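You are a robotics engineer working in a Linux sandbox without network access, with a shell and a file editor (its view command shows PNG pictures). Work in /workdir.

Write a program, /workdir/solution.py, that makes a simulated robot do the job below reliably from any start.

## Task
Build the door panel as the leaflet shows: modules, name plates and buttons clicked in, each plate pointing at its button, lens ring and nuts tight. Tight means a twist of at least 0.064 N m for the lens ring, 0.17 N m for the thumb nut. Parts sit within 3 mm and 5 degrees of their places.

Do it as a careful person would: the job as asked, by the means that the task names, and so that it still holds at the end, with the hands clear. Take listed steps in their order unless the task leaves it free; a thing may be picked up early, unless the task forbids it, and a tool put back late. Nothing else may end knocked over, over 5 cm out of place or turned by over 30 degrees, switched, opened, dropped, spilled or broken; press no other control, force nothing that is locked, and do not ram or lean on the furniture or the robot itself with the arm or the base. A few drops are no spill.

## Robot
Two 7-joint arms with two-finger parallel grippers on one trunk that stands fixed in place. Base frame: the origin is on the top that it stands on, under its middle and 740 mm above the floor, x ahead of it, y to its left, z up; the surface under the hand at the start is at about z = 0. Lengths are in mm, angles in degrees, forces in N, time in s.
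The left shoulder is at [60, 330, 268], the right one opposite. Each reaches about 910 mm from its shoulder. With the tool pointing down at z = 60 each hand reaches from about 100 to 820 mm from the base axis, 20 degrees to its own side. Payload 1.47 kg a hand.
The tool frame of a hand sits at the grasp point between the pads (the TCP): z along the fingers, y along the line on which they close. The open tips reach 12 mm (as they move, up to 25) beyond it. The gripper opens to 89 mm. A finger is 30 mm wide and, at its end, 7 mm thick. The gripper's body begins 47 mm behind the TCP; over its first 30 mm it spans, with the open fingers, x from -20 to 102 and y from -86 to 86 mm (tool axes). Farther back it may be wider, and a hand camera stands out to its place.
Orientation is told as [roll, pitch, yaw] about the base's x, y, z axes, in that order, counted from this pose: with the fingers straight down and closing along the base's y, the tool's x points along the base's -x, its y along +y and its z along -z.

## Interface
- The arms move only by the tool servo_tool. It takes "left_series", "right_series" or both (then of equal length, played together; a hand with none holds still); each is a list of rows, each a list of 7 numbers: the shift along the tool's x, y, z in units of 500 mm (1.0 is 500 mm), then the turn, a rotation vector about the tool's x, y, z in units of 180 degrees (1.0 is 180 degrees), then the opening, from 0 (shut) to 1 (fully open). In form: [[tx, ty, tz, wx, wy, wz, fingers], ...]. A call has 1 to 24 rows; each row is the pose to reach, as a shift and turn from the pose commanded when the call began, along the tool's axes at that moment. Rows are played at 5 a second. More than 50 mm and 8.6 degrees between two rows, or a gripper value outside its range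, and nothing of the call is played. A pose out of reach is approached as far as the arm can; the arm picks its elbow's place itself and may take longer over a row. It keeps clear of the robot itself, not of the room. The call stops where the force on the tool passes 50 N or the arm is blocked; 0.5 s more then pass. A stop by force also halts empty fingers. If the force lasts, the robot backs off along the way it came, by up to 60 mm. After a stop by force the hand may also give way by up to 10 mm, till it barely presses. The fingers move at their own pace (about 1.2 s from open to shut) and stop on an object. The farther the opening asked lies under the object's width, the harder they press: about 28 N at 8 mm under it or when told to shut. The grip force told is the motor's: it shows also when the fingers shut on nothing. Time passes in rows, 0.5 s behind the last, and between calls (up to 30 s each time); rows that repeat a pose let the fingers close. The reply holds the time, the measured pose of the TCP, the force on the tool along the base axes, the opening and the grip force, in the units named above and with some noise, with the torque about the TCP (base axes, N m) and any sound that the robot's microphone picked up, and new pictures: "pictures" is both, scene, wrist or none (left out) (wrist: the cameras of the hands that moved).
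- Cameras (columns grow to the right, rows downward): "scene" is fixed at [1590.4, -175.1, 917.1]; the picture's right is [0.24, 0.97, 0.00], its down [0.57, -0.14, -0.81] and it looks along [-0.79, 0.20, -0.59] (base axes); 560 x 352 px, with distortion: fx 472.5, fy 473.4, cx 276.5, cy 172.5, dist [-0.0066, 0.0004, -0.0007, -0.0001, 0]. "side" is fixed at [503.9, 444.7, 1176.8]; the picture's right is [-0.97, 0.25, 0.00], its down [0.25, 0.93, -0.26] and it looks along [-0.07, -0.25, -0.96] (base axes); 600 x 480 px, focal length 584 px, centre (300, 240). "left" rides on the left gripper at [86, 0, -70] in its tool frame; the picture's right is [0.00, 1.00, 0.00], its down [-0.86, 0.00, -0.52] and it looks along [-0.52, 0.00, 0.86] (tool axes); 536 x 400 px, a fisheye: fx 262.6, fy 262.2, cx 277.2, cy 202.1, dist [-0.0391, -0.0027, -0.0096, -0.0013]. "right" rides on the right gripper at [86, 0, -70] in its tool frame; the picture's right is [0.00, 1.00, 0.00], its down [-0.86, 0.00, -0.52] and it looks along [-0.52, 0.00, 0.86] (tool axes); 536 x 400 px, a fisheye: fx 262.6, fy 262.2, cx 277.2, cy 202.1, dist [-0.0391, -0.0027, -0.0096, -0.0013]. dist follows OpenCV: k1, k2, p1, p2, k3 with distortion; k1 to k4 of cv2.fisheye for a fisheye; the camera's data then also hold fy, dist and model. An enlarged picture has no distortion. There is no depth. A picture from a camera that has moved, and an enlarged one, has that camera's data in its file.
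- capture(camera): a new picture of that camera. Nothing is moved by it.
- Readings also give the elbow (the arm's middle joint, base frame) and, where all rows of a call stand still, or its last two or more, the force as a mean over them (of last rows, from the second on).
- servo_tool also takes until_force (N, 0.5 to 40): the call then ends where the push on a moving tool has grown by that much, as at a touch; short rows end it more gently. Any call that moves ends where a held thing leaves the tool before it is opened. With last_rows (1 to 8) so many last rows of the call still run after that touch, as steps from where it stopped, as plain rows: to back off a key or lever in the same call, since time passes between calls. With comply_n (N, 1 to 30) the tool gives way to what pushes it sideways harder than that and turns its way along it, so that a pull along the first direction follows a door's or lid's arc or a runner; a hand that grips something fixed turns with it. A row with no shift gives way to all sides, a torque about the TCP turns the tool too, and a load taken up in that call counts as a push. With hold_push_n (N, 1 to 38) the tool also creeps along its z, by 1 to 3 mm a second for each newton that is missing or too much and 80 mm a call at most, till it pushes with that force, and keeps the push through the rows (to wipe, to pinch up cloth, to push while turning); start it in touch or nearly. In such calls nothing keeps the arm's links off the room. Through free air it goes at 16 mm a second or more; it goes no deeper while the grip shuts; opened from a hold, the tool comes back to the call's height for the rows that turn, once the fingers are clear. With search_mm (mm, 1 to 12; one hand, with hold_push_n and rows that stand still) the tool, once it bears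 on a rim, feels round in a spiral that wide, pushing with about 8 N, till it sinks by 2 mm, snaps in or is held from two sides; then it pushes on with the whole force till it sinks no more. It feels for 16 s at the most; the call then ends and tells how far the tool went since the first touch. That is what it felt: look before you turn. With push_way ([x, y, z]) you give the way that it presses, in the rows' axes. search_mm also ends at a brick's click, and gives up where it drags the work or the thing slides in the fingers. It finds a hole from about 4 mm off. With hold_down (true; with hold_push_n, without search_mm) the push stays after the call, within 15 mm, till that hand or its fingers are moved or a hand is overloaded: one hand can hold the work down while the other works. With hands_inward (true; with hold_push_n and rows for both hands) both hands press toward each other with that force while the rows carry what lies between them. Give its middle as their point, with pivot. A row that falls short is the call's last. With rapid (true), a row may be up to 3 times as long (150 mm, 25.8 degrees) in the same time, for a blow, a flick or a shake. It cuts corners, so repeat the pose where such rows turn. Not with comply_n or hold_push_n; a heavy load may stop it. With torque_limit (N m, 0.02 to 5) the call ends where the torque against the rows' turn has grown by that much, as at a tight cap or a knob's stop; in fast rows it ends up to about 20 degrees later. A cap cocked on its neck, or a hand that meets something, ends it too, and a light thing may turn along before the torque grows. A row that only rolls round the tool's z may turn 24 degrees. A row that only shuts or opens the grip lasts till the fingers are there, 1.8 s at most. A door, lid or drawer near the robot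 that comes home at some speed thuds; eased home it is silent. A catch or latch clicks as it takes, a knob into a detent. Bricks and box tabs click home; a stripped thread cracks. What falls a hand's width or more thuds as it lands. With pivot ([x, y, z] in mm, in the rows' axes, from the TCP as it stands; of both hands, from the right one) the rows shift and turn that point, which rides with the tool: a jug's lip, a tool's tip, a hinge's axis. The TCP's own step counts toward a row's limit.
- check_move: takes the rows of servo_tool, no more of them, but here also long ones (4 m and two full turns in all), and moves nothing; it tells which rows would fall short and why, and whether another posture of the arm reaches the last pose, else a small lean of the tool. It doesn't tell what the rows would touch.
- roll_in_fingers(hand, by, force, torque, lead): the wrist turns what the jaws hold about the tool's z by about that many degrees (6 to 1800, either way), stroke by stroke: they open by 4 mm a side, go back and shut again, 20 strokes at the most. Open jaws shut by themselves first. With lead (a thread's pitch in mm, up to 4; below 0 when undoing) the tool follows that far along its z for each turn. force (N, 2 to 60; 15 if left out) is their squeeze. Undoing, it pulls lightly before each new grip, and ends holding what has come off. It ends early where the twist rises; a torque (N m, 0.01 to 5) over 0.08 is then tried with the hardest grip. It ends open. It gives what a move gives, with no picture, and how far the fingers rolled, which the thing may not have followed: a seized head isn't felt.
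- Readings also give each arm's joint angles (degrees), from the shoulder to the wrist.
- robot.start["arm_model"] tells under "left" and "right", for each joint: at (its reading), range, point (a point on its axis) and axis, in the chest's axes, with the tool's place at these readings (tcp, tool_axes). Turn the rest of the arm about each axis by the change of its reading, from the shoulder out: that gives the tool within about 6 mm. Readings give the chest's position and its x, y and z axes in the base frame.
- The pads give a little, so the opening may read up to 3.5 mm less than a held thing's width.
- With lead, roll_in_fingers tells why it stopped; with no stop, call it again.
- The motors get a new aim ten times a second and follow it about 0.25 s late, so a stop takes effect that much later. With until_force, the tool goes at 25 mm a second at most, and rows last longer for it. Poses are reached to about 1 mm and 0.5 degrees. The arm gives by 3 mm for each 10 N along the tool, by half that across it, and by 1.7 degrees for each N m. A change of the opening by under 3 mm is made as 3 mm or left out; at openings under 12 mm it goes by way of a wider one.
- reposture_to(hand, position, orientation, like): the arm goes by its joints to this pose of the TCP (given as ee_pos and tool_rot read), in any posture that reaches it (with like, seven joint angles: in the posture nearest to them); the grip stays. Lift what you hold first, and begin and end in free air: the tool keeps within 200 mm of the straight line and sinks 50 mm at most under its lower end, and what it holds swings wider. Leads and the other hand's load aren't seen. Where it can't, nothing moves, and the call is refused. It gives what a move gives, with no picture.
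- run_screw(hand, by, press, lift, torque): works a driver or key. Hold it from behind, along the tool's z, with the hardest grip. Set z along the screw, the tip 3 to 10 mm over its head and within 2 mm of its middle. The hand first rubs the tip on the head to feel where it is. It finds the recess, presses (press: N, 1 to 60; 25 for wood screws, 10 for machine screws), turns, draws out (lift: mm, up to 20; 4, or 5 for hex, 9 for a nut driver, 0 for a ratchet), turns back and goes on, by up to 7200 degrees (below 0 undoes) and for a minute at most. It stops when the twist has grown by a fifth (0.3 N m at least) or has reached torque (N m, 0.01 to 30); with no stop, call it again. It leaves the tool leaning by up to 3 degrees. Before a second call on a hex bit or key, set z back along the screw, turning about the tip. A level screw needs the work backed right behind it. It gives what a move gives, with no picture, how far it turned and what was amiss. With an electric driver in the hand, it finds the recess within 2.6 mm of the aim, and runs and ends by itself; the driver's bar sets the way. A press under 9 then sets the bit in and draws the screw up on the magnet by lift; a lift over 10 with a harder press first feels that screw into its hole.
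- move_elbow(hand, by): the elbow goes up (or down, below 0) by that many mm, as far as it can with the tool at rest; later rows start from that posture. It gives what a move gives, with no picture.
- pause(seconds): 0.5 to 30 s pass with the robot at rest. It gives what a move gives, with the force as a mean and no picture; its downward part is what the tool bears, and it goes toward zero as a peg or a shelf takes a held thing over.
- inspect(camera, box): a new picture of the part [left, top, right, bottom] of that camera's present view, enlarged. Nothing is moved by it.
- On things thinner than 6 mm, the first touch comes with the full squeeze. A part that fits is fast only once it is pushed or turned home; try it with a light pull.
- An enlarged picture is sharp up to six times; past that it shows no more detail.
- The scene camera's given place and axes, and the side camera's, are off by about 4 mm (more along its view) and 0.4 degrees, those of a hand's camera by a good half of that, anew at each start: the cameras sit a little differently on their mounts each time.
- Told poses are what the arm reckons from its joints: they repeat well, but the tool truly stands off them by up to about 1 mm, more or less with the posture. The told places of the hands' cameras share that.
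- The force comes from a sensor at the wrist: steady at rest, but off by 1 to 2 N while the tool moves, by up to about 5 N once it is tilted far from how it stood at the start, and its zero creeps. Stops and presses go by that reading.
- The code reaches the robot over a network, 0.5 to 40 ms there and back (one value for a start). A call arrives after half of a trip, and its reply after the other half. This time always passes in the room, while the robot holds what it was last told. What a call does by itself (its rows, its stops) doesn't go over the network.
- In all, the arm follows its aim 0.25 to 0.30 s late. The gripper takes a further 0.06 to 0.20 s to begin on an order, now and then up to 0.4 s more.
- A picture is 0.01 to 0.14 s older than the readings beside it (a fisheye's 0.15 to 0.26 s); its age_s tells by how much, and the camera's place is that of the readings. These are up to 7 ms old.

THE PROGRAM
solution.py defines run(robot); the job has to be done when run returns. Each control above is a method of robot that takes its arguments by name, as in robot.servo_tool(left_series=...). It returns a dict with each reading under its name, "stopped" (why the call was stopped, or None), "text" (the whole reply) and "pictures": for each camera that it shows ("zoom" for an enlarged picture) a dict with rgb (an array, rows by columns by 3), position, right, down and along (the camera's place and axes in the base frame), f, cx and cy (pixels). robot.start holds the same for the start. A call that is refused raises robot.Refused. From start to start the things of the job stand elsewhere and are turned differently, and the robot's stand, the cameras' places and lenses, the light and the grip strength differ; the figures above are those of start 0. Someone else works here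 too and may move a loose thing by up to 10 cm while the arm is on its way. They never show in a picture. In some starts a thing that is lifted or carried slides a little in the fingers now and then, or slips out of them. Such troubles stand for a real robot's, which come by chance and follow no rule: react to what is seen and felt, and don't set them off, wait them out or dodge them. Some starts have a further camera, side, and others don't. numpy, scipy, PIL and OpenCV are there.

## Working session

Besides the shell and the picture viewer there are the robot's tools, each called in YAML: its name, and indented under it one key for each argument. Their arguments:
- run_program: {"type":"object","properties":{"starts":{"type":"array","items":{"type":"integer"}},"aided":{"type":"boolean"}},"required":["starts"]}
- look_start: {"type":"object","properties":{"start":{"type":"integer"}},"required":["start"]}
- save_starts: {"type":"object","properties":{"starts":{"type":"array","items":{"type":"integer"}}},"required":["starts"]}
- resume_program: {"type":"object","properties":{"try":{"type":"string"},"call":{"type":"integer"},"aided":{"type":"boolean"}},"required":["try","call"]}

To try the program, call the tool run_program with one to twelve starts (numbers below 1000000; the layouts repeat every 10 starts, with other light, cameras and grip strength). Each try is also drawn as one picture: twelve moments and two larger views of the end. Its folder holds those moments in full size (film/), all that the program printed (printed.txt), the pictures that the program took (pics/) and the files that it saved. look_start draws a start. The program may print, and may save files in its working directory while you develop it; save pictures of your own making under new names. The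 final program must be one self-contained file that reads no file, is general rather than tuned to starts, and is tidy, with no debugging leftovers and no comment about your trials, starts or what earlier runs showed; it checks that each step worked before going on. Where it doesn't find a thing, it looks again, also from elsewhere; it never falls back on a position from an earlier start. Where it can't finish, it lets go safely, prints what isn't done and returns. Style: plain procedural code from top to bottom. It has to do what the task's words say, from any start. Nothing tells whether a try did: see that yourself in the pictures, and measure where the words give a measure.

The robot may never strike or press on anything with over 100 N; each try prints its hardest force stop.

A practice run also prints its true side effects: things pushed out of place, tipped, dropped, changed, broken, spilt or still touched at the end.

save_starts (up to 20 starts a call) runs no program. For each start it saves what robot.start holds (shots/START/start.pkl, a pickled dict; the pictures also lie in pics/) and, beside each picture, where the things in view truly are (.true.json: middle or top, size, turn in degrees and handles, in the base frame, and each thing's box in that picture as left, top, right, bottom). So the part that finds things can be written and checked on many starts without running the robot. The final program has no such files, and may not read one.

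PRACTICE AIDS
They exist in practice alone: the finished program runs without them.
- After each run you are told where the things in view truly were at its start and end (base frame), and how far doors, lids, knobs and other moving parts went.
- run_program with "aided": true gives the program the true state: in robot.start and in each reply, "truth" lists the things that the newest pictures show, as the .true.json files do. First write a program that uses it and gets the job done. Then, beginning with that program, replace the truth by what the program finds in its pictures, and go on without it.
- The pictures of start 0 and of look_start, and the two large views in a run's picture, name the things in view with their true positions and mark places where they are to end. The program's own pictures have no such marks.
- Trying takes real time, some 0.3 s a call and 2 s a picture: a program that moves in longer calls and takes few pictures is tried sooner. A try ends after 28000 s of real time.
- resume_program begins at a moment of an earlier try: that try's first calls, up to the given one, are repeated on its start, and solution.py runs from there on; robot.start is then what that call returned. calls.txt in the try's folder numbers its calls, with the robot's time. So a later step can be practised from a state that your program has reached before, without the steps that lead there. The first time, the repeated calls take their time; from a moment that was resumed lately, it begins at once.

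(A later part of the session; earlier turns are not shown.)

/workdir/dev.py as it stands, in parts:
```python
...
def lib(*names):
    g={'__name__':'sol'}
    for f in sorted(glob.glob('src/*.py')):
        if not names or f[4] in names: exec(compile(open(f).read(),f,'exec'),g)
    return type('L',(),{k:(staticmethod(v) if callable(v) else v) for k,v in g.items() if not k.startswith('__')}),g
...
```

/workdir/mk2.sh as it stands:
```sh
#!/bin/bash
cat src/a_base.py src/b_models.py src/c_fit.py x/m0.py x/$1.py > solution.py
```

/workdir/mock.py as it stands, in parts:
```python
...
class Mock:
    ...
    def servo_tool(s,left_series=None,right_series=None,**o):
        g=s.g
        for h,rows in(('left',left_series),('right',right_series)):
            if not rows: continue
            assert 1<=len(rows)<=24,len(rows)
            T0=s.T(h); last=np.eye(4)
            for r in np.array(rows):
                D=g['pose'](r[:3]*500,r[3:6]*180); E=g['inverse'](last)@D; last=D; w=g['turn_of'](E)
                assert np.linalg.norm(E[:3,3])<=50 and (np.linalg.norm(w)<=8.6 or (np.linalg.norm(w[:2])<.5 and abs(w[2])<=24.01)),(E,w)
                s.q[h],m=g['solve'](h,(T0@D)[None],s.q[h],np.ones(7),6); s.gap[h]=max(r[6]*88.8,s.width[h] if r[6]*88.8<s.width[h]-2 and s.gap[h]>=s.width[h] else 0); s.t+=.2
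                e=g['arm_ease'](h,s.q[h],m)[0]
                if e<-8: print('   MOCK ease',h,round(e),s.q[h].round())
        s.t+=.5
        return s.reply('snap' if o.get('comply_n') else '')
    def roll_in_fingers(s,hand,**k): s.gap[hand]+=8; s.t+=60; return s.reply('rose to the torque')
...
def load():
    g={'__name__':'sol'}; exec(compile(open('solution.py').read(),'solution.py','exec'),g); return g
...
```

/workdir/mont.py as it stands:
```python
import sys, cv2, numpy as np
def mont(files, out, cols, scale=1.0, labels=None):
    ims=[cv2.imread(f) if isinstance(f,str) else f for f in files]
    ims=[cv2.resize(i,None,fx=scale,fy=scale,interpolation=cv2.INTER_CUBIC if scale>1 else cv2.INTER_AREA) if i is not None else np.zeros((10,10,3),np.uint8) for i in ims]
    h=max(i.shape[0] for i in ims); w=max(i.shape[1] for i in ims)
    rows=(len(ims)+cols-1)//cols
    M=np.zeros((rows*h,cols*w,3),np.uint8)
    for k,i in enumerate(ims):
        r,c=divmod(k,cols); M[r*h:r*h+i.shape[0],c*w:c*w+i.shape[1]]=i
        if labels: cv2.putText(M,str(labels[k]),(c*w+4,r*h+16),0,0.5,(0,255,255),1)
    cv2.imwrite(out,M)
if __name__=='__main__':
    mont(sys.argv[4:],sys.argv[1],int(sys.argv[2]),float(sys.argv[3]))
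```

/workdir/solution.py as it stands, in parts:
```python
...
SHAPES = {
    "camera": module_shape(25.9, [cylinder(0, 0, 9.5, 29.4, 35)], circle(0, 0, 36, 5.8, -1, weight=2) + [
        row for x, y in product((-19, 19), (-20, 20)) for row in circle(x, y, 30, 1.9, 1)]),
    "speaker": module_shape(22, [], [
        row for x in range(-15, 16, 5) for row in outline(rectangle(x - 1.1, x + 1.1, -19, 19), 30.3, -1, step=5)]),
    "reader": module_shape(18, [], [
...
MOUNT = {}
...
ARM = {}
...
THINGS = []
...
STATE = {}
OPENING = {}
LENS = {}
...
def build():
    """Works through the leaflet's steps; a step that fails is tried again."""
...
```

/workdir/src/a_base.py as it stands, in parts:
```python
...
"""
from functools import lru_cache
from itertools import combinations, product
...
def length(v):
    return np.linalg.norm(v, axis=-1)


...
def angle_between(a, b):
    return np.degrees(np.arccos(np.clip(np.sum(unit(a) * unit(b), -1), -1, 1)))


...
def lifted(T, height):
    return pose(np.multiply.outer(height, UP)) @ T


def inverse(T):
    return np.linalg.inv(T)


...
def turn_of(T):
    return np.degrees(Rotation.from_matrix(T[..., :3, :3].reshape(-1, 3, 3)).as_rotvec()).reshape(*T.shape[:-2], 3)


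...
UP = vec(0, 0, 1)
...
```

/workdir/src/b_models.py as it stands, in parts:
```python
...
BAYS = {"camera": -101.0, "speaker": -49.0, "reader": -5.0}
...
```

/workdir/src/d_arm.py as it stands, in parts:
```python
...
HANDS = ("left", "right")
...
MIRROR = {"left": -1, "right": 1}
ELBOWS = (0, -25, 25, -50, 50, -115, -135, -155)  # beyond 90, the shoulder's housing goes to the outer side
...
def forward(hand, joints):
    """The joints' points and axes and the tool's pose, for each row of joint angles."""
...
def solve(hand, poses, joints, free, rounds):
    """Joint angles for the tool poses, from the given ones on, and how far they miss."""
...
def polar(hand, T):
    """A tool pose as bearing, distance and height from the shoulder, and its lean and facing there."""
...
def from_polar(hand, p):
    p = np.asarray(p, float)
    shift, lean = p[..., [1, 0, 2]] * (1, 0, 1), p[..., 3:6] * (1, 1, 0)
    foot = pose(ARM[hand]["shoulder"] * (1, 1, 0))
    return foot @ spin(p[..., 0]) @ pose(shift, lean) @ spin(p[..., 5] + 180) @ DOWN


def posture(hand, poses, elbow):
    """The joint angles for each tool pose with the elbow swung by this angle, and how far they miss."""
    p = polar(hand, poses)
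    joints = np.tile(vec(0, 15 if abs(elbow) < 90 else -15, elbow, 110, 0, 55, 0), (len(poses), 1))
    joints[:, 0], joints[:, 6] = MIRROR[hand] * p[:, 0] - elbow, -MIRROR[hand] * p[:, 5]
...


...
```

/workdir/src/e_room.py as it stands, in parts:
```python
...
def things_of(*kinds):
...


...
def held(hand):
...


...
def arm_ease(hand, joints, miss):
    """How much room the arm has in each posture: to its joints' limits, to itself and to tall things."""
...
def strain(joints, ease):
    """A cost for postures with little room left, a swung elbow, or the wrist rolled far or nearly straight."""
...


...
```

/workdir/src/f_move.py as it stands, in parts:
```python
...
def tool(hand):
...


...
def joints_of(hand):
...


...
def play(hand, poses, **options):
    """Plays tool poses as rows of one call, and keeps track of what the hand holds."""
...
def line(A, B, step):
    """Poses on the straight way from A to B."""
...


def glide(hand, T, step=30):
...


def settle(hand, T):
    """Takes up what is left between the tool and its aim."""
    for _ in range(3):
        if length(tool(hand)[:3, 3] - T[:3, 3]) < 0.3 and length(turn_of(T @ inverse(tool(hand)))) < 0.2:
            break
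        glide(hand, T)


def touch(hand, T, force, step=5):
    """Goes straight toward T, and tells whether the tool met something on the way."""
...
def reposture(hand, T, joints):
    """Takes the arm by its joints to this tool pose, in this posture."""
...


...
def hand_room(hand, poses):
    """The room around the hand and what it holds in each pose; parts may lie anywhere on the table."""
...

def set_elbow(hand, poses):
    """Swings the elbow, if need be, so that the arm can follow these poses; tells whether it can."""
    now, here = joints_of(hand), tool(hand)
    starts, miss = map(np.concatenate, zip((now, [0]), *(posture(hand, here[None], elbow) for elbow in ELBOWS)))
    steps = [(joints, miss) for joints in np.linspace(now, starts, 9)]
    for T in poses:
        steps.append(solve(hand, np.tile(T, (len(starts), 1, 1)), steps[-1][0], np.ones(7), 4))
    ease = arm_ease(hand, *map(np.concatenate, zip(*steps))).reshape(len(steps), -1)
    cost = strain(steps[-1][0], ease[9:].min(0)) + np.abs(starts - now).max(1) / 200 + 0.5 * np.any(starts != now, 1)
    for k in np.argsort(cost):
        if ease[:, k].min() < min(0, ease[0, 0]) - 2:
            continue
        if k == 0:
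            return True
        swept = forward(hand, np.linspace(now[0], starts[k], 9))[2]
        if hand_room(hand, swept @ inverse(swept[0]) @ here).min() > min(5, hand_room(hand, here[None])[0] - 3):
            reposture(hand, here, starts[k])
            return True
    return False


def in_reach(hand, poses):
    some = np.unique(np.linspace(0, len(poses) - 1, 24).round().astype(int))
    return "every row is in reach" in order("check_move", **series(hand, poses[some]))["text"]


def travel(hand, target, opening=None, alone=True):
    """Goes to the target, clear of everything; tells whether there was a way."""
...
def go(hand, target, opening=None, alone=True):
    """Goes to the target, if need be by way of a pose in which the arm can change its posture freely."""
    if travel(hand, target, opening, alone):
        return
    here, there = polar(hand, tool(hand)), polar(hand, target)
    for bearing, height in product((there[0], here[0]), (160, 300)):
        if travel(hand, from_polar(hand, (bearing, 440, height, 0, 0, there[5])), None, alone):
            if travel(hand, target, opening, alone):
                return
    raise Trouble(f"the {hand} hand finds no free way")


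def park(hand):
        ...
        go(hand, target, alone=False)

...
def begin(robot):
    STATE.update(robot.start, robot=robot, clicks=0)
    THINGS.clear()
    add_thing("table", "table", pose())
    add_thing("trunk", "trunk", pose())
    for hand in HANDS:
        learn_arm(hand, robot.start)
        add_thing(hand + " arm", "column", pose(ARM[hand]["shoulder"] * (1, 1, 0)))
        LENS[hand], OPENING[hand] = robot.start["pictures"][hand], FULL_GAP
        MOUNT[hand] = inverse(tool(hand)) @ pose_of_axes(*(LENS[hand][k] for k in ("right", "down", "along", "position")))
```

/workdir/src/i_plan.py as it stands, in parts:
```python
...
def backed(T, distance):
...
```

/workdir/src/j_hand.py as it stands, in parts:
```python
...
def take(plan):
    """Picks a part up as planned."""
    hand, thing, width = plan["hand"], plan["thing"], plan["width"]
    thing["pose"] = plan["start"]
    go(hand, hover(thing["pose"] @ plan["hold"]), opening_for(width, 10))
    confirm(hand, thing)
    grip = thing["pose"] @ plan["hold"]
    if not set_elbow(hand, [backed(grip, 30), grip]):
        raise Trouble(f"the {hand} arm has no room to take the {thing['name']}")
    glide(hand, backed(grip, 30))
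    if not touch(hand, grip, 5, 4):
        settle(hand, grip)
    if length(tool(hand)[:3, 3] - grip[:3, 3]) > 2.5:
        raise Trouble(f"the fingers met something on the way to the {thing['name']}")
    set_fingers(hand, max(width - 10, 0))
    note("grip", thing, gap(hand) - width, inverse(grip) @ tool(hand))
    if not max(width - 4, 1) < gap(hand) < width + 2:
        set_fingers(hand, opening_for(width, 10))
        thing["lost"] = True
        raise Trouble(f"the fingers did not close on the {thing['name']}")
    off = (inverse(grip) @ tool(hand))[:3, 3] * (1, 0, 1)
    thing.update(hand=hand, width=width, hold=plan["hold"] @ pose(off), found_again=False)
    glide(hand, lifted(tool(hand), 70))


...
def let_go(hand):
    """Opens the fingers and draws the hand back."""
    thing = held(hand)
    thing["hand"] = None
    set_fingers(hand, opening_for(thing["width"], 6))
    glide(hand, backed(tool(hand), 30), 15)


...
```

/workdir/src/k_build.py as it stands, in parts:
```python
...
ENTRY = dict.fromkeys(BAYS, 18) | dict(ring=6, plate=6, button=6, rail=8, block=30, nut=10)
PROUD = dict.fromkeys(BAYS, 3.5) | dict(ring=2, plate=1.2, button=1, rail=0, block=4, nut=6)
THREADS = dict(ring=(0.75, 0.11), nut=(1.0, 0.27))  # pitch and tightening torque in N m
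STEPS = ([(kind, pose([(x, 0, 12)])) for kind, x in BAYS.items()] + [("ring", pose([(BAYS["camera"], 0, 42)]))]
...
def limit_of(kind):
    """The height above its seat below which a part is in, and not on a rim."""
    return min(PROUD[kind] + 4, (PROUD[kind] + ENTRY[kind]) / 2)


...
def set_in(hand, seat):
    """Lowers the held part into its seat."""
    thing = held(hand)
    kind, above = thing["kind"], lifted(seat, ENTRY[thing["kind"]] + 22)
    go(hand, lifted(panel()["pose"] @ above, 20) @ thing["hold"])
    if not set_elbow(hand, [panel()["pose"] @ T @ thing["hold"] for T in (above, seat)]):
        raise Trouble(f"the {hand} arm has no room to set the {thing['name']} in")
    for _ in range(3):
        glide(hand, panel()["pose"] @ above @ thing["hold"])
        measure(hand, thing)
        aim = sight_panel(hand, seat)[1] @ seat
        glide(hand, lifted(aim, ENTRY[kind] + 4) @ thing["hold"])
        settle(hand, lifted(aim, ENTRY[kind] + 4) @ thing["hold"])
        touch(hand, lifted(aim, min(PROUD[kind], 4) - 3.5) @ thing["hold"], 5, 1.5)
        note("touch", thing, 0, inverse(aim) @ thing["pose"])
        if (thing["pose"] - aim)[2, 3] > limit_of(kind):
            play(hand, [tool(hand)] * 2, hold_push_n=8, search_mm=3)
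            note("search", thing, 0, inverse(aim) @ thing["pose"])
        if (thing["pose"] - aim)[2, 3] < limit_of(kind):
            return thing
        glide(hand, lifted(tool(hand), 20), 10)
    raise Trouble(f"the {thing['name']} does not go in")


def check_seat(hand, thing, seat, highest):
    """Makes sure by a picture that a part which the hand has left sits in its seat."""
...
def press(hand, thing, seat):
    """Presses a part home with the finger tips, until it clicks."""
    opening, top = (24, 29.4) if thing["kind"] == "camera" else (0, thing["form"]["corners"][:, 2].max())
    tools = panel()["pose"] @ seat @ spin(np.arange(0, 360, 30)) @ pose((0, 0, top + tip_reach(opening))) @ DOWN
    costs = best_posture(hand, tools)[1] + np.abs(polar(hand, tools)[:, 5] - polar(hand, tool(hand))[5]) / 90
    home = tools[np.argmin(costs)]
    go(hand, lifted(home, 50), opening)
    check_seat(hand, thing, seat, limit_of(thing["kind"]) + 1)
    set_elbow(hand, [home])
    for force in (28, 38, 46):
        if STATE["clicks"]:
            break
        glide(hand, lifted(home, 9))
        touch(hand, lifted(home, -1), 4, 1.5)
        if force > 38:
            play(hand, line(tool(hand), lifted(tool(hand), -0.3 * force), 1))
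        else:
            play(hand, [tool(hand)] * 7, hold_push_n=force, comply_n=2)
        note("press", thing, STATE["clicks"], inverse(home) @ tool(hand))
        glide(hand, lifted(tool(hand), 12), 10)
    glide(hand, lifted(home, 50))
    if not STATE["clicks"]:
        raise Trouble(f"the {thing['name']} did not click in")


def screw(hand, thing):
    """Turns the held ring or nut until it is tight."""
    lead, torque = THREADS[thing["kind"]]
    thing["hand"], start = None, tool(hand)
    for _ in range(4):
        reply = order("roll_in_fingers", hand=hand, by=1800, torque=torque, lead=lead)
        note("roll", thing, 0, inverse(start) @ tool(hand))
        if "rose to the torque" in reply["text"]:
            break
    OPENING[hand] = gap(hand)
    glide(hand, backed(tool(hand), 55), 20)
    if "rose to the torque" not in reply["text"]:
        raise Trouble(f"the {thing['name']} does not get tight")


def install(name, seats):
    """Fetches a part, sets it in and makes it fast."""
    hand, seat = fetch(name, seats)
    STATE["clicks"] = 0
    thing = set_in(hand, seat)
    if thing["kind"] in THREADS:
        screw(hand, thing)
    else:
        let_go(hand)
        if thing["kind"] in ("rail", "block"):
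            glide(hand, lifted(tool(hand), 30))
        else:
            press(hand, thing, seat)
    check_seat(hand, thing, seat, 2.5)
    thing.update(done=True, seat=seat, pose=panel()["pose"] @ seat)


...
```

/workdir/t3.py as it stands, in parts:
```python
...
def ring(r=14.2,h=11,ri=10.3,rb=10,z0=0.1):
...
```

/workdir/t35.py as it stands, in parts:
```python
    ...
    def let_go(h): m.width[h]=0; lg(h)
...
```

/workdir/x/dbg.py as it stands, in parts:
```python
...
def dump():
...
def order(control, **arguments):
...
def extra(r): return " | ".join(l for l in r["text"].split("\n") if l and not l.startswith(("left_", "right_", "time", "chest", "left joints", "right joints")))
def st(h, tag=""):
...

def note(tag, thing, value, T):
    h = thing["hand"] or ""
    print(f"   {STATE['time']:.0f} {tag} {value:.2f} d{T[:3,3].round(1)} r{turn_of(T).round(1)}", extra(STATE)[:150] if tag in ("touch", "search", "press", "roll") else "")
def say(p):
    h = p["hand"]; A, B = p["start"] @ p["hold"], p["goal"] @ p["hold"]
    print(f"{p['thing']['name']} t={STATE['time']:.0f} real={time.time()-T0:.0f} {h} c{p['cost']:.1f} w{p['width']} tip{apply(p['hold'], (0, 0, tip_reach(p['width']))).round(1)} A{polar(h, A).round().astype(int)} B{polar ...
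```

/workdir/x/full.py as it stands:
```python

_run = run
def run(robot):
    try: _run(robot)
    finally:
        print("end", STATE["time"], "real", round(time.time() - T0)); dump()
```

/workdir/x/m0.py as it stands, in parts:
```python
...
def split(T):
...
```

View /workdir/runs/021_start46/film.png

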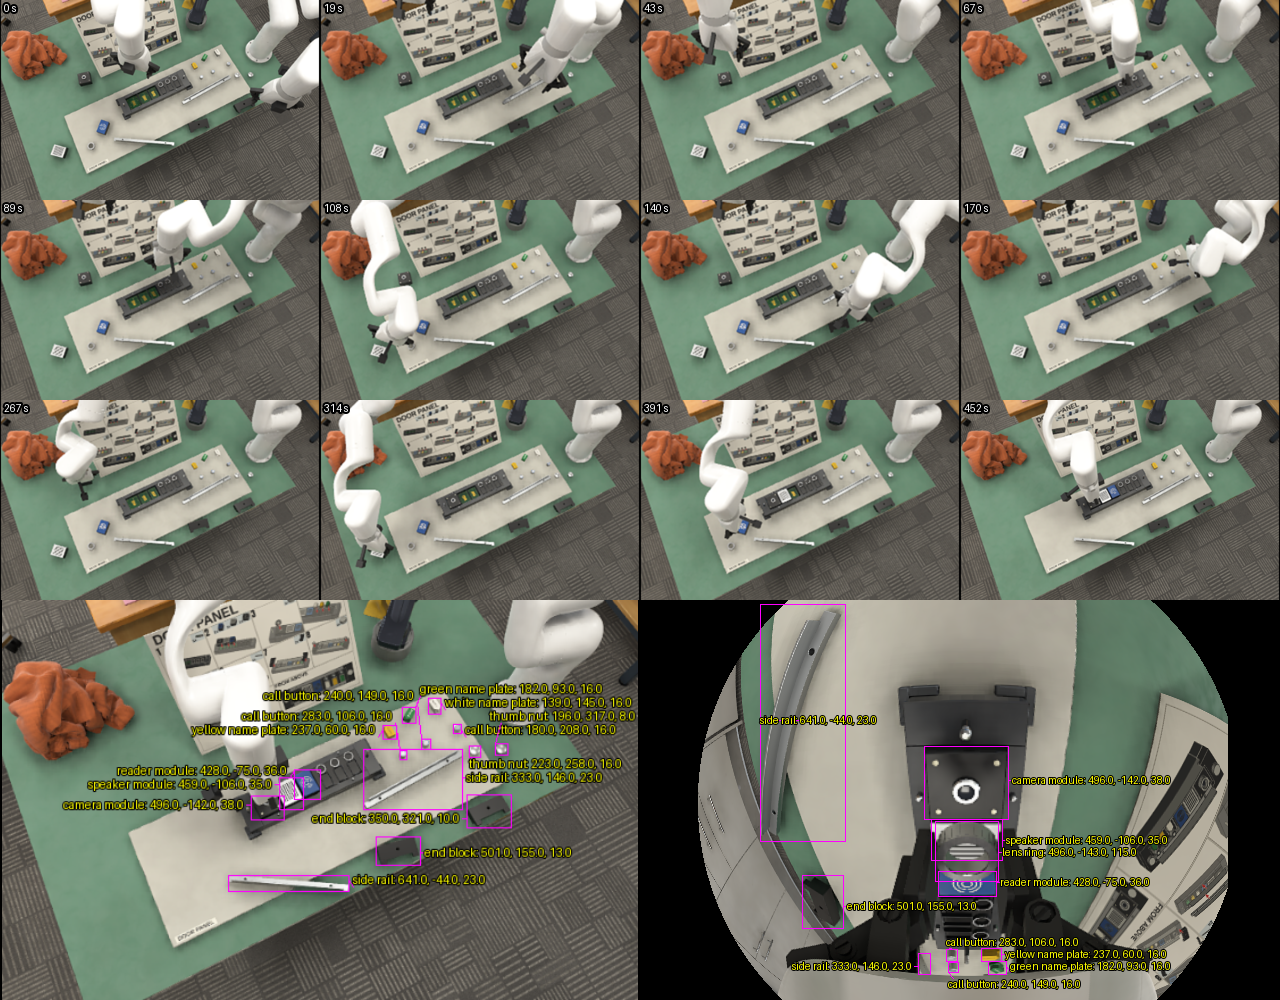

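```bash
cd /workdir
cat >> x/dbg.py <<'E'

CHECKS = []
def checkpoint(tag):
    CHECKS.append(dict(tag=tag, time=STATE["time"], things=[{k: v for k, v in t.items() if k != "form"} for t in THINGS], mount=dict(MOUNT), arm=ARM, opening=dict(OPENING),
                       lens={h: dict(l, rgb=l["rgb"].shape) for h, l in LENS.items()}))
    CHECKS[-1] = pickle.loads(pickle.dumps(CHECKS[-1])); pickle.dump(CHECKS, open('checks.pkl', 'wb'))
def restore(robot, c):
    STATE.update(robot.start, robot=robot, clicks=0); ARM.update(c["arm"]); MOUNT.update(c["mount"]); OPENING.update(c["opening"])
    LENS.update({h: dict(l, rgb=np.zeros(l["rgb"], np.uint8)) for h, l in c["lens"].items()})
    THINGS[:] = [dict(t, form=SHAPES[t["kind"]]) for t in c["things"]]
    order("pause", seconds=0.5)
_install = install
def install(name, *a):
    checkpoint(name); return _install(name, *a)
E
cat > res.py <<'E'
#!/usr/bin/env python3
# ./res.py RUN_DIR            lists checkpoints;   ./res.py RUN_DIR K [x/exp.py]   builds solution.py that resumes there
import sys,pickle,base64,os,zlib
d=sys.argv[1]; C=pickle.load(open(d+'/checks.pkl','rb')); calls=[l.split() for l in open(d+'/calls.txt') if l.split()[0].isdigit()]
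num=lambda c:max([int(l[0]) for l in calls if float(l[1])<=c['time']+.01] or [0])
if len(sys.argv)<3:
    print(' | '.join(f"{k} {c['tag']} call {num(c)}" for k,c in enumerate(C))); sys.exit()
c=C[int(sys.argv[2])]
open('x/res.py','w').write(f"""
import base64, zlib
CHECK = pickle.loads(zlib.decompress(base64.b64decode({base64.b64encode(zlib.compress(pickle.dumps(c)))!r})))
def begin(robot): restore(robot, CHECK)
def look_around(): return []
""")
os.system('./build.sh x/dbg.py x/res.py '+' '.join(sys.argv[3:])+' x/full.py'); print(c['tag'],'call',num(c))
E
chmod +x res.py
cat > build.sh <<'E'
#!/bin/bash
# ./build.sh            -> final solution.py (development hooks stripped)
# ./build.sh x/foo.py   -> src + experiment files
if [ $# -eq 0 ]; then cat src/*.py | grep -v -E '^\s*(note|say|checkpoint)\(' > solution.py; else cat src/*.py "$@" > solution.py; fi
E
```

```text
(no output)
```

save_starts:
  starts: [46]

```text
shots/46: start.pkl, pics/000_scene.true.json, pics/000_right.true.json, pics/000_left.true.json, pics/000_side.true.json
```

```bash
cd /workdir; python3 - <<'E'
from dev import *
import base64,zlib
L,g=lib(); S=pickle.load(open('shots/46/start.pkl','rb'))
class R: pass
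R.start=S; g['begin'](R)
th,M=pickle.load(open('runs/021_start46/things.pkl','rb'))
things=[dict(name=n,kind=k,pose=T,hand=None,hold=None,done=n in('camera','speaker','reader')) for n,k,T in th]
P=[t for t in things if t['kind']=='panel'][0]['pose']
for t in things:
    if t['done']: t['seat']=L.inverse(P)@t['pose']
c=dict(tag='ring',time=451.6,things=things,mount=M,arm=L.ARM,opening=dict(left=88.8,right=19),lens={h:dict(l,rgb=l['rgb'].shape) for h,l in L.LENS.items()})
pickle.dump([c],open('runs/021_start46/checks.pkl','wb'))
E
cat > x/e20.py <<'E'

def run(robot):
    begin(robot); h = "right"; ring = things_of("ring")[0]
    ring.update(hand=h, width=29, hold=inverse(ring["pose"]) @ tool(h))
    st(h); here = tool(h); print(polar(h, here).round())
    def attempt(tag, q):
        T = tool(h); q0 = joints_of(h)[0]; sw = forward(h, np.linspace(q0, q, 11))[2]; d = sw[:, :3, 3] - sw[0, :3, 3]
        try: reposture(h, T, q); ok = "ok"
        except Trouble as e: ok = "REFUSED"
        print(tag, ok, q0.round(), q.round(), "->", joints_of(h)[0].round(), "dev", length(d).max().round(), "sink", d[:, 2].min().round(), "tilt", angle_between(sw[:, :3, 2], -UP).max().round(1), STATE["time"])
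        return ok == "ok"
    def both(tag):
        for e in (0, -50):
            if attempt(f"{tag} e{e}", posture(h, tool(h)[None], e)[0][0]):
                attempt("  back", posture(h, tool(h)[None], -135)[0][0]); return
    both("here")
    glide(h, lifted(here, 90)); both("higher")
    p = polar(h, here); rs = np.arange(330, 500, 5.); P = np.tile(p, (len(rs), 1)); P[:, 1] = rs; P[:, 0] = 10
    T = from_polar(h, P); k = np.argmin(np.abs(posture(h, T, 0)[0][:, 1])); print("r0", rs[k])
    glide(h, T[k]); both("q2=0")
E
./res.py runs/021_start46 0 x/e20.py
```

```text
ring call 323
```

resume_program:
  try: "runs/021_start46"
  call: 323

```text
start 46: the program ran to its end; ended at 466 s after 9 calls; force stops 1, the hardest at 50 N; side effects: panel ring is still touched; picture: runs/023_start46/film.png
truly, at the start (base frame, mm): side rail middle [333.0, 146.0, 23.0], turned 138.0 degrees; end block middle [350.0, 321.0, 10.0], turned -137.0 degrees; side rail middle [641.0, -44.0, 23.0], turned -76.0 degrees; end block middle [500.0, 155.0, 13.0], turned -146.0 degrees; camera module middle [458.0, -393.0, 18.0], turned -147.0 degrees; speaker module middle [791.0, -363.0, 15.0], turned -176.0 degrees; reader module middle [640.0, -227.0, 23.0], turned 91.0 degrees; lens ring middle [728.0, -247.0, 14.0], turned 135.0 degrees; white name plate middle [139.0, 145.0, 16.0], turned -43.0 degrees; call button middle [283.0, 106.0, 16.0], turned 135.0 degrees; yellow name plate middle [237.0, 60.0, 16.0], turned 135.0 degrees; call button middle [240.0, 149.0, 16.0], turned 135.0 degrees; green name plate middle [182.0, 93.0, 16.0], turned -103.0 degrees; call button middle [180.0, 208.0, 16.0], turned -148.0 degrees; thumb nut middle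 [223.0, 258.0, 16.0], turned 135.0 degrees; thumb nut middle [196.0, 317.0, 8.0], turned 117.0 degrees
truly, at the end (base frame, mm): side rail middle [332.0, 146.0, 23.0], turned 138.0 degrees; end block middle [350.0, 321.0, 10.0], turned -137.0 degrees; side rail middle [641.0, -44.0, 23.0], turned -76.0 degrees; end block middle [501.0, 155.0, 13.0], turned -146.0 degrees; camera module middle [495.0, -143.0, 38.0], turned 135.0 degrees; speaker module middle [459.0, -106.0, 35.0], turned 135.0 degrees; reader module middle [428.0, -74.0, 40.0], turned -45.0 degrees; lens ring middle [488.0, -255.0, 115.0], turned 122.0 degrees; white name plate middle [139.0, 145.0, 16.0], turned -43.0 degrees; call button middle [283.0, 106.0, 16.0], turned 135.0 degrees; yellow name plate middle [237.0, 60.0, 16.0], turned 135.0 degrees; call button middle [240.0, 149.0, 16.0], turned 135.0 degrees; green name plate middle [182.0, 93.0, 16.0], turned -103.0 degrees; call button middle [180.0, 208.0, 16.0], turned -148.0 degrees; thumb nut middle [223.0, 258.0, 16.0], turned 135.0 degrees; thumb nut middle [196.0, 317.0, 8.0], turned 117.0 degrees
 t=452.5 real=448 p=[495.3, -142.9, 138.8] rpy=[0.0, 0.0, 135.4] F=[0.5, 0.4, -0.4] T=[-0.05, 0.07, -0.01] gap=29.0 q=[141.2, -16.2, -115.2, 123.3, -19.0, 51.2, 81.8] stops so far: 1, the hardest at 50 N
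[ 23. 474. 139.   0.   0. -68.]
here e0 REFUSED [ 141.  -16. -115.  123.  -19.   51.   82.] [ 23.   7.   0. 124.  -0.  49.  68.] -> [ 141.  -16. -115.  123.  -19.   51.   82.] dev 82.0 sink -0.0 tilt 9.7 452.5
here e-50 REFUSED [ 141.  -16. -115.  123.  -19.   51.   82.] [ 72.  11. -50. 124.  11.  50.  60.] -> [ 141.  -16. -115.  123.  -19.   51.   82.] dev 64.0 sink -0.0 tilt 6.5 452.5
higher e0 ok [ 128.   -4. -104.  116.   -4.   64.   71.] [ 23.   1.   0. 116.  -0.  63.  68.] -> [ 46.   1. -22. 116.   0.  63.  68.] dev 14.0 sink -0.0 tilt 1.8 457.0
  back ok [ 46.   1. -22. 116.   0.  63.  68.] [ 159.   -1. -135.  116.   -1.   63.   69.] -> [ -0.   1.  24. 116.  -0.  63.  68.] dev 5.0 sink -0.0 tilt 1.0 459.8
r0 435.0
q2=0 e0 ok [ -6.   0.  17. 132.  -0.  47.  68.] [ 10.   0.   0. 132.  -0.  47.  68.] -> [ -6.   0.  17. 132.  -0.  47.  68.] dev 1.0 sink -0.0 tilt 0.1 462.7
  back ok [ -6.   0.  17. 132.  -0.  47.  68.] [ 145.   -0. -135.  132.   -0.   47.   68.] -> [ -6.   0.  17. 132.  -0.  47.  68.] dev 2.0 sink -1.0 tilt 0.4 466.3
end 466.3 real 464
```

```bash
cd /workdir; python3 - <<'E'
import pickle,numpy as np
S=pickle.load(open('runs/021_start46/shots.pkl','rb')); last=None
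rep=[float(l.split()[1]) for l in open('runs/021_start46/calls.txt') if 'reposture' in l]
print(rep)
for s in S:
    if s['joints']!=last and (s['time']>100): print(s['time'],s['hand'][0],s['tag'].split('<')[0],np.round(s['joints']).astype(int).tolist(),end=' | ')
    last=s['joints']
E
```

```text
[7.3, 11.0, 54.5, 68.3, 100.7, 105.7, 118.5, 121.9, 147.2, 161.3, 304.1, 324.8, 436.3]
104.1 r study [149, -51, -143, 68, -18, 62, 7] | 107.9 r study [158, -54, -129, 77, -73, 76, 38] | 109.7 r study [151, -51, -120, 93, -72, 56, 43] | 112.3 r study [135, -72, -105, 78, -45, 60, 16] | 114.9 r study [144, -46, -116, 100, -66, 64, 41] | 120.2 r study [17, 12, 0, 124, -26, 35, 24] | 124.3 r study [23, -15, -33, 145, -10, 49, 8] | 126.9 r study [33, 9, -17, 127, -27, 70, 32] | 130.0 r study [35, 31, -4, 83, -5, 66, 4] | 132.3 r study [54, 13, -16, 124, -53, 30, 50] | 140.1 l study [5, 1, 16, 130, 0, 50, 0] | 142.5 l study [-1, 31, 12, 90, 9, 86, -8] | 145.1 l study [10, -32, 23, 154, 14, 57, -11] | 149.2 l study [60, -32, 9, 164, -31, 56, 46] | 151.7 l study [72, -32, -15, 160, -10, 53, 8] | 153.9 l study [75, 6, -18, 123, 2, 80, -2] | 156.2 l study [74, -47, -12, 168, -10, 60, 8] | 159.4 l study [32, -46, -31, 164, -25, 60, 21] | 163.3 l study [-1, -2, -15, 134, 12, 77, -18] | 167.1 l study [42, -43, 24, 162, 14, 75, -15] | 169.6 l study [28, -23, -6, 159, 18, 76, -45] | 172.8 l study [6, -31, -2, 158, -1, 82, 1] | 175.6 l study [-17, -41, -39, 166, -5, 80, -34] | 208.6 l study [31, -33, 14, 160, 10, 53, -8] | 211.0 l study [30, 3, 32, 129, -14, 78, 19] | 213.2 l study [26, -28, 18, 154, 8, 68, -8] | 215.3 l study [31, -50, 14, 167, 9, 78, -10] | 218.0 l study [15, -30, -20, 162, 9, 77, -42] | 220.6 l study [17, -46, 6, 166, 4, 76, -5] | 223.1 l study [29, -36, 44, 162, 2, 75, 28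] | 260.8 r confirm [50, 11, -55, 126, 0, 59, -38] | 274.8 r measure [62, 23, -49, 117, 35, 61, 39] | 294.3 r sight_panel [76, 15, -54, 124, 16, 48, 56] | 301.6 r sight_panel [74, 14, -53, 124, 16, 49, 56] | 307.1 r confirm [144, -58, -126, 72, -51, 57, 16] | 326.6 r measure [38, 25, 5, 105, -22, 46, 83] | 345.0 l confirm [20, 22, 15, 106, -7, 53, 13] | 357.0 l measure [31, 32, 20, 96, -13, 54, 11] | 373.4 l sight_panel [31, 31, 20, 95, -12, 57, 10] | 380.2 l sight_panel [31, 30, 20, 95, -12, 57, 10] | 391.5 r confirm [24, 29, -17, 95, 10, 57, -87] | 405.6 r measure [66, 8, -32, 132, 6, 42, 76] | 432.4 r sight_panel [67, 5, -33, 130, 4, 45, 77] | 433.4 r sight_panel [67, 5, -33, 130, 4, 46, 77] | 439.1 r confirm [163, -56, -136, 64, -37, 74, 68] | 
```

```bash
cd /workdir; python3 - <<'E'
def sub(f,a,b):
    s=open(f).read(); assert a in s,(f,a); open(f,'w').write(s.replace(a,b))
s=open('src/f_move.py').read()
a,b=s.index('def set_elbow'),s.index('def in_reach')
s=s[:a]+'''def posture_costs(hand, starts, miss, poses):
    """What it costs to bring the arm into each of these postures and to follow the poses from there."""
    now, here = joints_of(hand), tool(hand)
    steps = [(joints, miss) for joints in np.linspace(now, starts, 9)]
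    for T in poses:
        steps.append(solve(hand, np.tile(T, (len(starts), 1, 1)), steps[-1][0], np.ones(7), 4))
    ease = arm_ease(hand, *map(np.concatenate, zip(*steps))).reshape(len(steps), -1)
    costs = strain(steps[-1][0], ease[9:].min(0)) + np.abs(starts - now).max(1) / 200
    costs[ease.min(0) < min(0, ease[0, 0]) - 2] = np.inf
    for k in np.flatnonzero(costs < costs[0]):
        swept = forward(hand, np.linspace(now[0], starts[k], 9))[2]
        if hand_room(hand, swept @ inverse(swept[0]) @ here).min() < min(5, hand_room(hand, here[None])[0] - 3):
            costs[k] = np.inf
    return costs


def set_elbow(hand, poses):
    """Swings the elbow, if need be, so that the arm can follow these poses; tells whether it can."""
    elbows = list(ELBOWS)
    for reluctance in (0.8, 20, 20, np.inf):
        options = [(joints_of(hand), [0])] + [posture(hand, tool(hand)[None], elbow) for elbow in elbows]
        starts, miss = map(np.concatenate, zip(*options))
        costs = posture_costs(hand, starts, miss, poses) + np.r_[0, [reluctance] * len(elbows)]
        best = np.argmin(costs)
        if best == 0:
            return costs[0] < np.inf
        del elbows[best - 1]
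        with suppress(Trouble):
            reposture(hand, tool(hand), starts[best])
    return False


'''+s[b:]
open('src/f_move.py','w').write(s)
sub('src/a_base.py','from functools','from contextlib import suppress\nfrom functools')
sub('src/f_move.py','''    for bearing, height in product((there[0], here[0]), (160, 300)):
        if travel(hand, from_polar(hand, (bearing, 440, height, 0, 0, there[5])), None, alone):''','''    for way in ((there[0], 440, 220), (here[0], 440, 220), (20 * MIRROR[hand], 500, 320)):
        if travel(hand, from_polar(hand, (*way, 0, 0, there[5])), None, alone):''')
sub('src/f_move.py','''def settle(hand, T):
    """Takes up what is left between the tool and its aim."""
    for _ in range(3):
        if length(tool(hand)[:3, 3] - T[:3, 3]) < 0.3 and length(turn_of(T @ inverse(tool(hand)))) < 0.2:''','''def settle(hand, T, tolerance):
    """Takes up what is left between the tool and its aim."""
    for _ in range(3):
        if length(tool(hand)[:3, 3] - T[:3, 3]) < tolerance and length(turn_of(T @ inverse(tool(hand)))) < tolerance:''')
sub('src/j_hand.py','settle(hand, grip)','settle(hand, grip, 0.9)')
sub('src/k_build.py','settle(hand, lifted(aim, ENTRY[kind] + 4) @ thing["hold"])','settle(hand, lifted(aim, ENTRY[kind] + 4) @ thing["hold"], 0.8 if kind in BAYS else 0.4)')
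sub('src/k_build.py','@ thing["hold"], 5, 1.5)','@ thing["hold"], 12 if kind in BAYS else 5, 1.5)')
sub('src/k_build.py','return min(PROUD[kind] + 4, (PROUD[kind] + ENTRY[kind]) / 2)','return 13 if kind in BAYS else min(PROUD[kind] + 4, (PROUD[kind] + ENTRY[kind]) / 2)')
s=open('src/k_build.py').read()
a,b=s.index('    for force in (28, 38, 46):'),s.index('    if not STATE["clicks"]:\n        raise')
s=s[:a]+'''    glide(hand, lifted(home, limit_of(thing["kind"]) + 4))
    touch(hand, lifted(home, -10), 18, 1.2)
    for force in (30, 38, 48):
        note("press", thing, STATE["clicks"], inverse(home) @ tool(hand))
        if not STATE["clicks"] and force > 38:
            play(hand, line(tool(hand), lifted(tool(hand), -0.3 * force), 0.7))
        elif not STATE["clicks"]:
            play(hand, [tool(hand)] * 5, hold_push_n=force, comply_n=2)
    glide(hand, lifted(tool(hand), 50), 15)
'''+s[b:]
a,b=s.index('    if thing["kind"] in THREADS:\n        screw'),s.index('    thing.update(done=True')
s=s[:a]+'''    if thing["kind"] in THREADS:
        screw(hand, thing)
    else:
        let_go(hand)
    if thing["kind"] in CLICKING and not STATE["clicks"]:
        press(hand, thing, seat)
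    else:
        glide(hand, lifted(tool(hand), 30))
        check_seat(hand, thing, seat, 2.5)
'''+s[b:]
s=s.replace('glide(hand, backed(tool(hand), 55), 20)','glide(hand, backed(tool(hand), 30), 15)')
s=s.replace('THREADS = dict','CLICKING = (*BAYS, "plate", "button")\nTHREADS = dict')
s=s.replace('''    for hand in HANDS:
        park(hand)
''','''    for hand in HANDS:
        with suppress(Trouble):
            park(hand)
''')
open('src/k_build.py','w').write(s)
sub('x/dbg.py','def note(','''_reposture = reposture
def reposture(h, T, q):
    q0 = joints_of(h)[0]
    try: _reposture(h, T, q)
    except Trouble: print("   reposture REFUSED", h, q0.round()[:3], q.round()[:3], bool(held(h)), T[2, 3].round()); raise
    if np.abs(joints_of(h)[0] - q).max() > 15: print("   reposture off", h, q0.round()[:3], q.round()[:3], joints_of(h)[0].round()[:3], bool(held(h)))
def note(''')
sub('x/dbg.py','extra(STATE)[:150] if','("F" + str(STATE[("right" if "right" in STATE["text"][-400:] and held("left") is None else "left") + "_wrist_force"]) if 0 else "") + brief() if')
sub('x/dbg.py','def say(','''def brief():
    t = extra(STATE)
    for a, b in (("the force on the tool changed by as much as was asked", "TOUCH"), ("stopped in ", ""), ("the twist at the wrist rose to the torque asked for", "TIGHT")): t = t.replace(a, b)
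    import re
    return re.sub(r"stops so far[^|]*\\|?|; the commanded[^|]*|\\((left|right) hand\\)", "", t)[:130] + f" F{max((STATE[h + '_wrist_force'] for h in HANDS), key=length)}"
def say(''')
E
sed -i 's/("F" + str(STATE\[("right" if "right" in STATE\["text"\]\[-400:\] and held("left") is None else "left") + "_wrist_force"\]) if 0 else "") + //' x/dbg.py
sed -i "s/'snap' if o.get('comply_n')/'snap' if o.get('hold_push_n',0)>20/" mock.py
OMP_NUM_THREADS=1 python3 t35.py 6; ./build.sh x/dbg.py x/full.py
```

```text
== 6
  sim 610 calls 290 cpu 41
```

run_program:
  starts: [56,42]

```text
start 56: the program ran to its end; ended at 436 s after 334 calls; force stops 0; side effects: none; picture: runs/024_start56/film.png
truly, at the start (base frame, mm): side rail middle [333.0, 146.0, 23.0], turned 138.0 degrees; end block middle [350.0, 321.0, 10.0], turned -137.0 degrees; side rail middle [641.0, -44.0, 23.0], turned -76.0 degrees; end block middle [500.0, 155.0, 13.0], turned -146.0 degrees; camera module middle [458.0, -393.0, 18.0], turned -147.0 degrees; speaker module middle [791.0, -363.0, 15.0], turned -176.0 degrees; reader module middle [640.0, -227.0, 23.0], turned 91.0 degrees; lens ring middle [728.0, -247.0, 14.0], turned 135.0 degrees; white name plate middle [139.0, 145.0, 16.0], turned -43.0 degrees; call button middle [283.0, 106.0, 16.0], turned 135.0 degrees; yellow name plate middle [237.0, 60.0, 16.0], turned 135.0 degrees; call button middle [240.0, 149.0, 16.0], turned 135.0 degrees; green name plate middle [182.0, 93.0, 16.0], turned -103.0 degrees; call button middle [180.0, 208.0, 16.0], turned -148.0 degrees; thumb nut middle [223.0, 258.0, 16.0], turned 135.0 degrees; thumb nut middle [196.0, 317.0, 8.0], turned 117.0 degrees
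truly, at the end (base frame, mm): side rail middle [333.0, 146.0, 23.0], turned 138.0 degrees; end block middle [350.0, 321.0, 10.0], turned -137.0 degrees; side rail middle [641.0, -44.0, 23.0], turned -76.0 degrees; end block middle [501.0, 155.0, 13.0], turned -146.0 degrees; camera module middle [496.0, -142.0, 38.0], turned 135.0 degrees; speaker module middle [459.0, -105.0, 35.0], turned 135.0 degrees; reader module middle [428.0, -74.0, 44.0], turned 135.0 degrees; lens ring middle [728.0, -247.0, 14.0], turned 135.0 degrees; white name plate middle [139.0, 145.0, 16.0], turned -43.0 degrees; call button middle [283.0, 106.0, 16.0], turned 135.0 degrees; yellow name plate middle [237.0, 60.0, 16.0], turned 135.0 degrees; call button middle [240.0, 149.0, 16.0], turned 135.0 degrees; green name plate middle [182.0, 93.0, 16.0], turned -103.0 degrees; call button middle [180.0, 208.0, 16.0], turned -148.0 degrees; thumb nut middle [223.0, 258.0, 16.0], turned 135.0 degrees; thumb nut middle [196.0, 317.0, 8.0], turned 117.0 degrees
camera t=242 real=316 right c2.1 w54 tip[-2.   0.  22.3] A[ -8 409  44 -10  11  42] B[ 22 477  67  14   6 -67]
   279 confirm 0.61 d[1.2 0.2 0.1] r[ 0.  -0.   0.1] 
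   285 grip -0.20 d[-0.3  0.2 -0.5] r[-0.   0.1 -0.2] 
   291 in hand 0.56 d[-0.1  0.  -0.4] r[ 0.  -0.7 -0.1] 
   291 panel 0.24 d[-0.   0.3 -0.1] r[-0.  0.  0.] 
   295 touch 0.00 d[-0.   0.   9.9] r[ 0.2  0.1 -0.1] row 12 : TOUCH F[-0.4, -0.3, -2.7]
   298 panel 0.35 d[0.1 0.2 0.2] r[-0.  0. -0.] 
   298 seated 0.17 d[ 0.3 -0.3  1.3] r[ 0.2  0.9 -0.2] 
   304 press 0.00 d[ 0.1  0.  -5.5] r[ 0.2 -0.2 -0.2] row 19 : TOUCH F[-2.9, -1.7, 4.2]
   305 press 0.00 d[-0.2 -1.4 -5.6] r[ 0.1 -0.2 -0.2] row 2 : the held thing left the tool F[-1.3, -0.7, 2.5]
   307 press 1.00 d[-0.3 -1.5  0.6] r[ 0.2 -0.1 -0.1] heard: snap F[-6.0, -3.5, 31.6]
speaker t=310 real=376 right c3.3 w54 tip[ 1.8  0.  21.4] A[ -3 724  43   2 -15   7] B[ 30 456  66 -15  -4 -75]
   316 confirm 0.75 d[1.  0.4 0. ] r[-0.  -0.  -0.1] 
   320 grip -0.20 d[ 0.4 -0.1 -0.2] r[ 0.1  0.  -0.1] 
   reposture REFUSED right [ 152.  -12. -114.] [36.  5.  0.] True 124.0
   327 in hand 0.59 d[0.3 0.  0. ] r[ 0.  -0.3  0. ] 
   327 panel 0.46 d[0.4 0.6 0.6] r[ 0. -0.  0.] 
   332 touch 0.00 d[-0.3 -0.3  5.3] r[ 0.1  0.4 -0.2] row 15 : TOUCH F[-0.4, 0.1, 0.6]
   338 panel 0.34 d[-0.2 -0.1  0. ] r[ 0. -0.  0.] 
   338 seated 0.42 d[-0.2 -0.2 -0.6] r[ 0.3 -1.7 -0. ] 
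   344 press 0.00 d[ 0.  -0.5 -5. ] r[ 0.1  0.4 -0.3] row 19 : TOUCH F[-0.9, -0.7, 2.2]
   346 press 0.00 d[ 0.  -0.4 -4.3] r[ 0.7  0.2 -0.4]  F[-2.7, -1.7, 25.4]
   347 press 1.00 d[0.1 1.2 0.2] r[ 1.3  0.2 -0.4] heard: snap F[-2.7, -1.4, 34.8]
reader t=349 real=425 right c1.9 w54 tip[ 0.   0.  18.7] A[ 10 589  49   0   0  81] B[ 35 448  64   0   0 100]
   356 confirm 0.75 d[-0.7 -0.6  0. ] r[-0.   0.  -0.1] 
   361 grip -0.20 d[ 0.2 -0.   0.3] r[ 0.1 -0.1 -0.4] 
   366 in hand 0.60 d[-0.4  0.1 -0.4] r[ 0.1 -0.1  0. ] 
   366 panel 0.56 d[-0.1 -0.1  0.7] r[ 0.  0. -0.] 
   370 touch 0.00 d[-1.1 -0.8  8.5] r[0.2 0.1 0.1] row 14 : TOUCH F[-0.5, -0.2, 0.7]
   374 panel 0.61 d[-0.2 -0.   0.6] r[ 0. -0. -0.] 
   374 seated 0.09 d[-0.2  0.   0.7] r[-0.  -0.3 -0.1] 
reader: the reader is not in its seat
reader: no hand can take the reader
reader: no hand can take the reader
reader: no hand can take the reader
reader: no hand can take the reader
reader: no hand can take the reader
Not done: no hand can take the reader
end 435.9 real 510

start 42: the program ran to its end; ended at 736 s after 492 calls; force stops 0; side effects: none; picture: runs/024_start42/film.png
truly, at the start (base frame, mm): side rail middle [494.0, 70.0, 23.0], turned 135.0 degrees; end block middle [477.0, 153.0, 18.0], turned -142.0 degrees; side rail middle [649.0, 69.0, 15.0], turned -40.0 degrees; end block middle [291.0, 303.0, 18.0], turned 135.0 degrees; camera module middle [578.0, -223.0, 26.0], turned -39.0 degrees; speaker module middle [608.0, -330.0, 20.0], turned 145.0 degrees; reader module middle [697.0, -91.0, 23.0], turned -168.0 degrees; lens ring middle [693.0, -198.0, 14.0], turned 25.0 degrees; white name plate middle [105.0, 186.0, 13.0], turned 90.0 degrees; call button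 middle [283.0, 177.0, 16.0], turned 135.0 degrees; yellow name plate middle [237.0, 131.0, 16.0], turned 135.0 degrees; call button middle [240.0, 219.0, 16.0], turned 135.0 degrees; green name plate middle [194.0, 173.0, 16.0], turned 135.0 degrees; call button middle [163.0, 258.0, 16.0], turned 59.0 degrees; thumb nut middle [201.0, 324.0, 16.0], turned 128.0 degrees; thumb nut middle [391.0, 310.0, 9.0], turned -63.0 degrees
truly, at the end (base frame, mm): side rail middle [494.0, 70.0, 23.0], turned 135.0 degrees; end block middle [477.0, 153.0, 18.0], turned -142.0 degrees; side rail middle [649.0, 69.0, 15.0], turned -40.0 degrees; end block middle [291.0, 303.0, 18.0], turned 135.0 degrees; camera module middle [496.0, -72.0, 38.0], turned -45.0 degrees; speaker module middle [459.0, -35.0, 35.0], turned 135.0 degrees; reader module middle [428.0, -3.0, 44.0], turned 135.0 degrees; lens ring middle [693.0, -198.0, 14.0], turned 25.0 degrees; white name plate middle [105.0, 186.0, 12.0], turned 90.0 degrees; call button middle [283.0, 177.0, 16.0], turned 135.0 degrees; yellow name plate middle [237.0, 131.0, 16.0], turned 135.0 degrees; call button middle [240.0, 219.0, 16.0], turned 135.0 degrees; green name plate middle [194.0, 173.0, 16.0], turned 135.0 degrees; call button middle [163.0, 258.0, 16.0], turned 59.0 degrees; thumb nut middle [201.0, 324.0, 16.0], turned 128.0 degrees; thumb nut middle [391.0, 310.0, 9.0], turned -63.0 degrees
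0.1 -0.1 -0.1] 
   445 in hand 0.47 d[-0.1  0.1  0. ] r[ 0.  -0.1  0. ] 
speaker t=454 real=577 right c6.6 w44 tip[ 0.   1.7 14.7] A[ 17 571  60   0   0   8] B[ 17 571  60   0   0  28]
   466 confirm 0.64 d[-0.9  0.  -0.6] r[-0.1  0.1 -0. ] 
   471 grip 0.00 d[ 0.1  0.6 -0.1] r[-0.2 -0.3  0. ] 
   474 in hand 0.58 d[ 0.1  0.2 -0.2] r[ 0.1 -0.6  0.1] 
speaker t=482 real=604 right c8.3 w44 tip[ 0.   1.7 14.7] A[  17  571   60    0    0 -152] B[ 17 571  60   0   0 -92]
   489 confirm 0.55 d[ 0.1 -0.   1.7] r[ 0.  0. -0.] 
   494 grip 0.00 d[-0.6  0.3 -0.5] r[ 0.  -0.4 -0.1] 
   498 in hand 0.55 d[ 0.1  0.1 -0. ] r[ 0.  -0.7  0. ] 
speaker t=505 real=629 left c6.3 w44 tip[ 0.   2.8 17.5] A[-41 716  55 -25 -37 -34] B[ -43  725   51   42  -17 -112]
   520 confirm 0.60 d[ 0.6 -0.  -0.9] r[-0. -0. -0.] 
   525 grip 0.00 d[ 0.3 -0.   0.1] r[ 0.1 -0.1 -0.2] 
   530 in hand 0.41 d[ 0.2  0.  -0.1] r[ 0.  -0.1  0. ] 
speaker: no hand can take the speaker
speaker t=540 real=662 right c0.4 w54 tip[ 0.   0.  18.7] A[ 17 571  49   0   0  98] B[ 37 497  65   0   0 -81]
   554 confirm 0.74 d[1.1 1.5 0. ] r[-0.  -0.1  0.1] 
   559 grip 0.00 d[-1.1  0.5 -0.8] r[0.2 0.3 0. ] 
   567 in hand 0.55 d[-0.  -0.  -0.3] r[-0.  -0.8  0. ] 
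   567 panel 0.43 d[0.2 0.  0.5] r[ 0. -0.  0.] 
   573 touch 0.00 d[ 0.8 -0.4  5.3] r[-0.2 -0.1 -0.1]  F[-2.5, -1.0, 9.6]
   577 panel 0.41 d[ 0.3 -0.2  0.3] r[0. 0. 0.] 
   577 seated 0.39 d[-0.2  0.1 -0.5] r[-0.  -1.3 -0.2] 
   583 press 0.00 d[ 0.4 -1.  -5.3] r[ 0.2 -0.1  0.1] row 20 : TOUCH F[-0.5, -0.3, 1.6]
   584 press 0.00 d[ 0.6 -1.4 -4.4] r[ 0.5 -0.2  0.1]  F[-1.0, -1.8, 26.5]
   586 press 1.00 d[ 0.5  0.2 -0.2] r[ 1.  -0.1  0.2] heard: snap F[-1.2, -1.2, 34.4]
reader t=588 real=723 right c1.3 w54 tip[ 2.   0.  22.3] A[ 21 672  52  -2 -15  -8] B[ 42 492  68 -15  -1 -87]
   591 confirm 0.75 d[ 0.3 -0.3  0. ] r[ 0.   0.  -0.1] 
   598 grip 0.00 d[-0.1 -0.5  0.4] r[ 0.1 -0.1  0.2] 
   603 in hand 0.63 d[-0.1  0.1 -0.3] r[0.1 0.2 0. ] 
   603 panel 0.50 d[0.6 0.1 0.5] r[-0. -0.  0.] 
   607 touch 0.00 d[ 0.5 -1.1  8.6] r[-0.  -0.1  0.1] row 14 : TOUCH F[-0.5, 0.6, -0.2]
   611 panel 0.48 d[ 0.4 -0.1  0.4] r[ 0. -0.  0.] 
   611 seated 0.09 d[0.2 0.  0.7] r[-0.   0.3  0. ] 
reader: the reader is not in its seat
reader: no hand can take the reader
reader: no hand can take the reader
reader: no hand can take the reader
reader: no hand can take the reader
reader: no hand can take the reader
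Not done: no hand can take the reader
end 735.6 real 874
```

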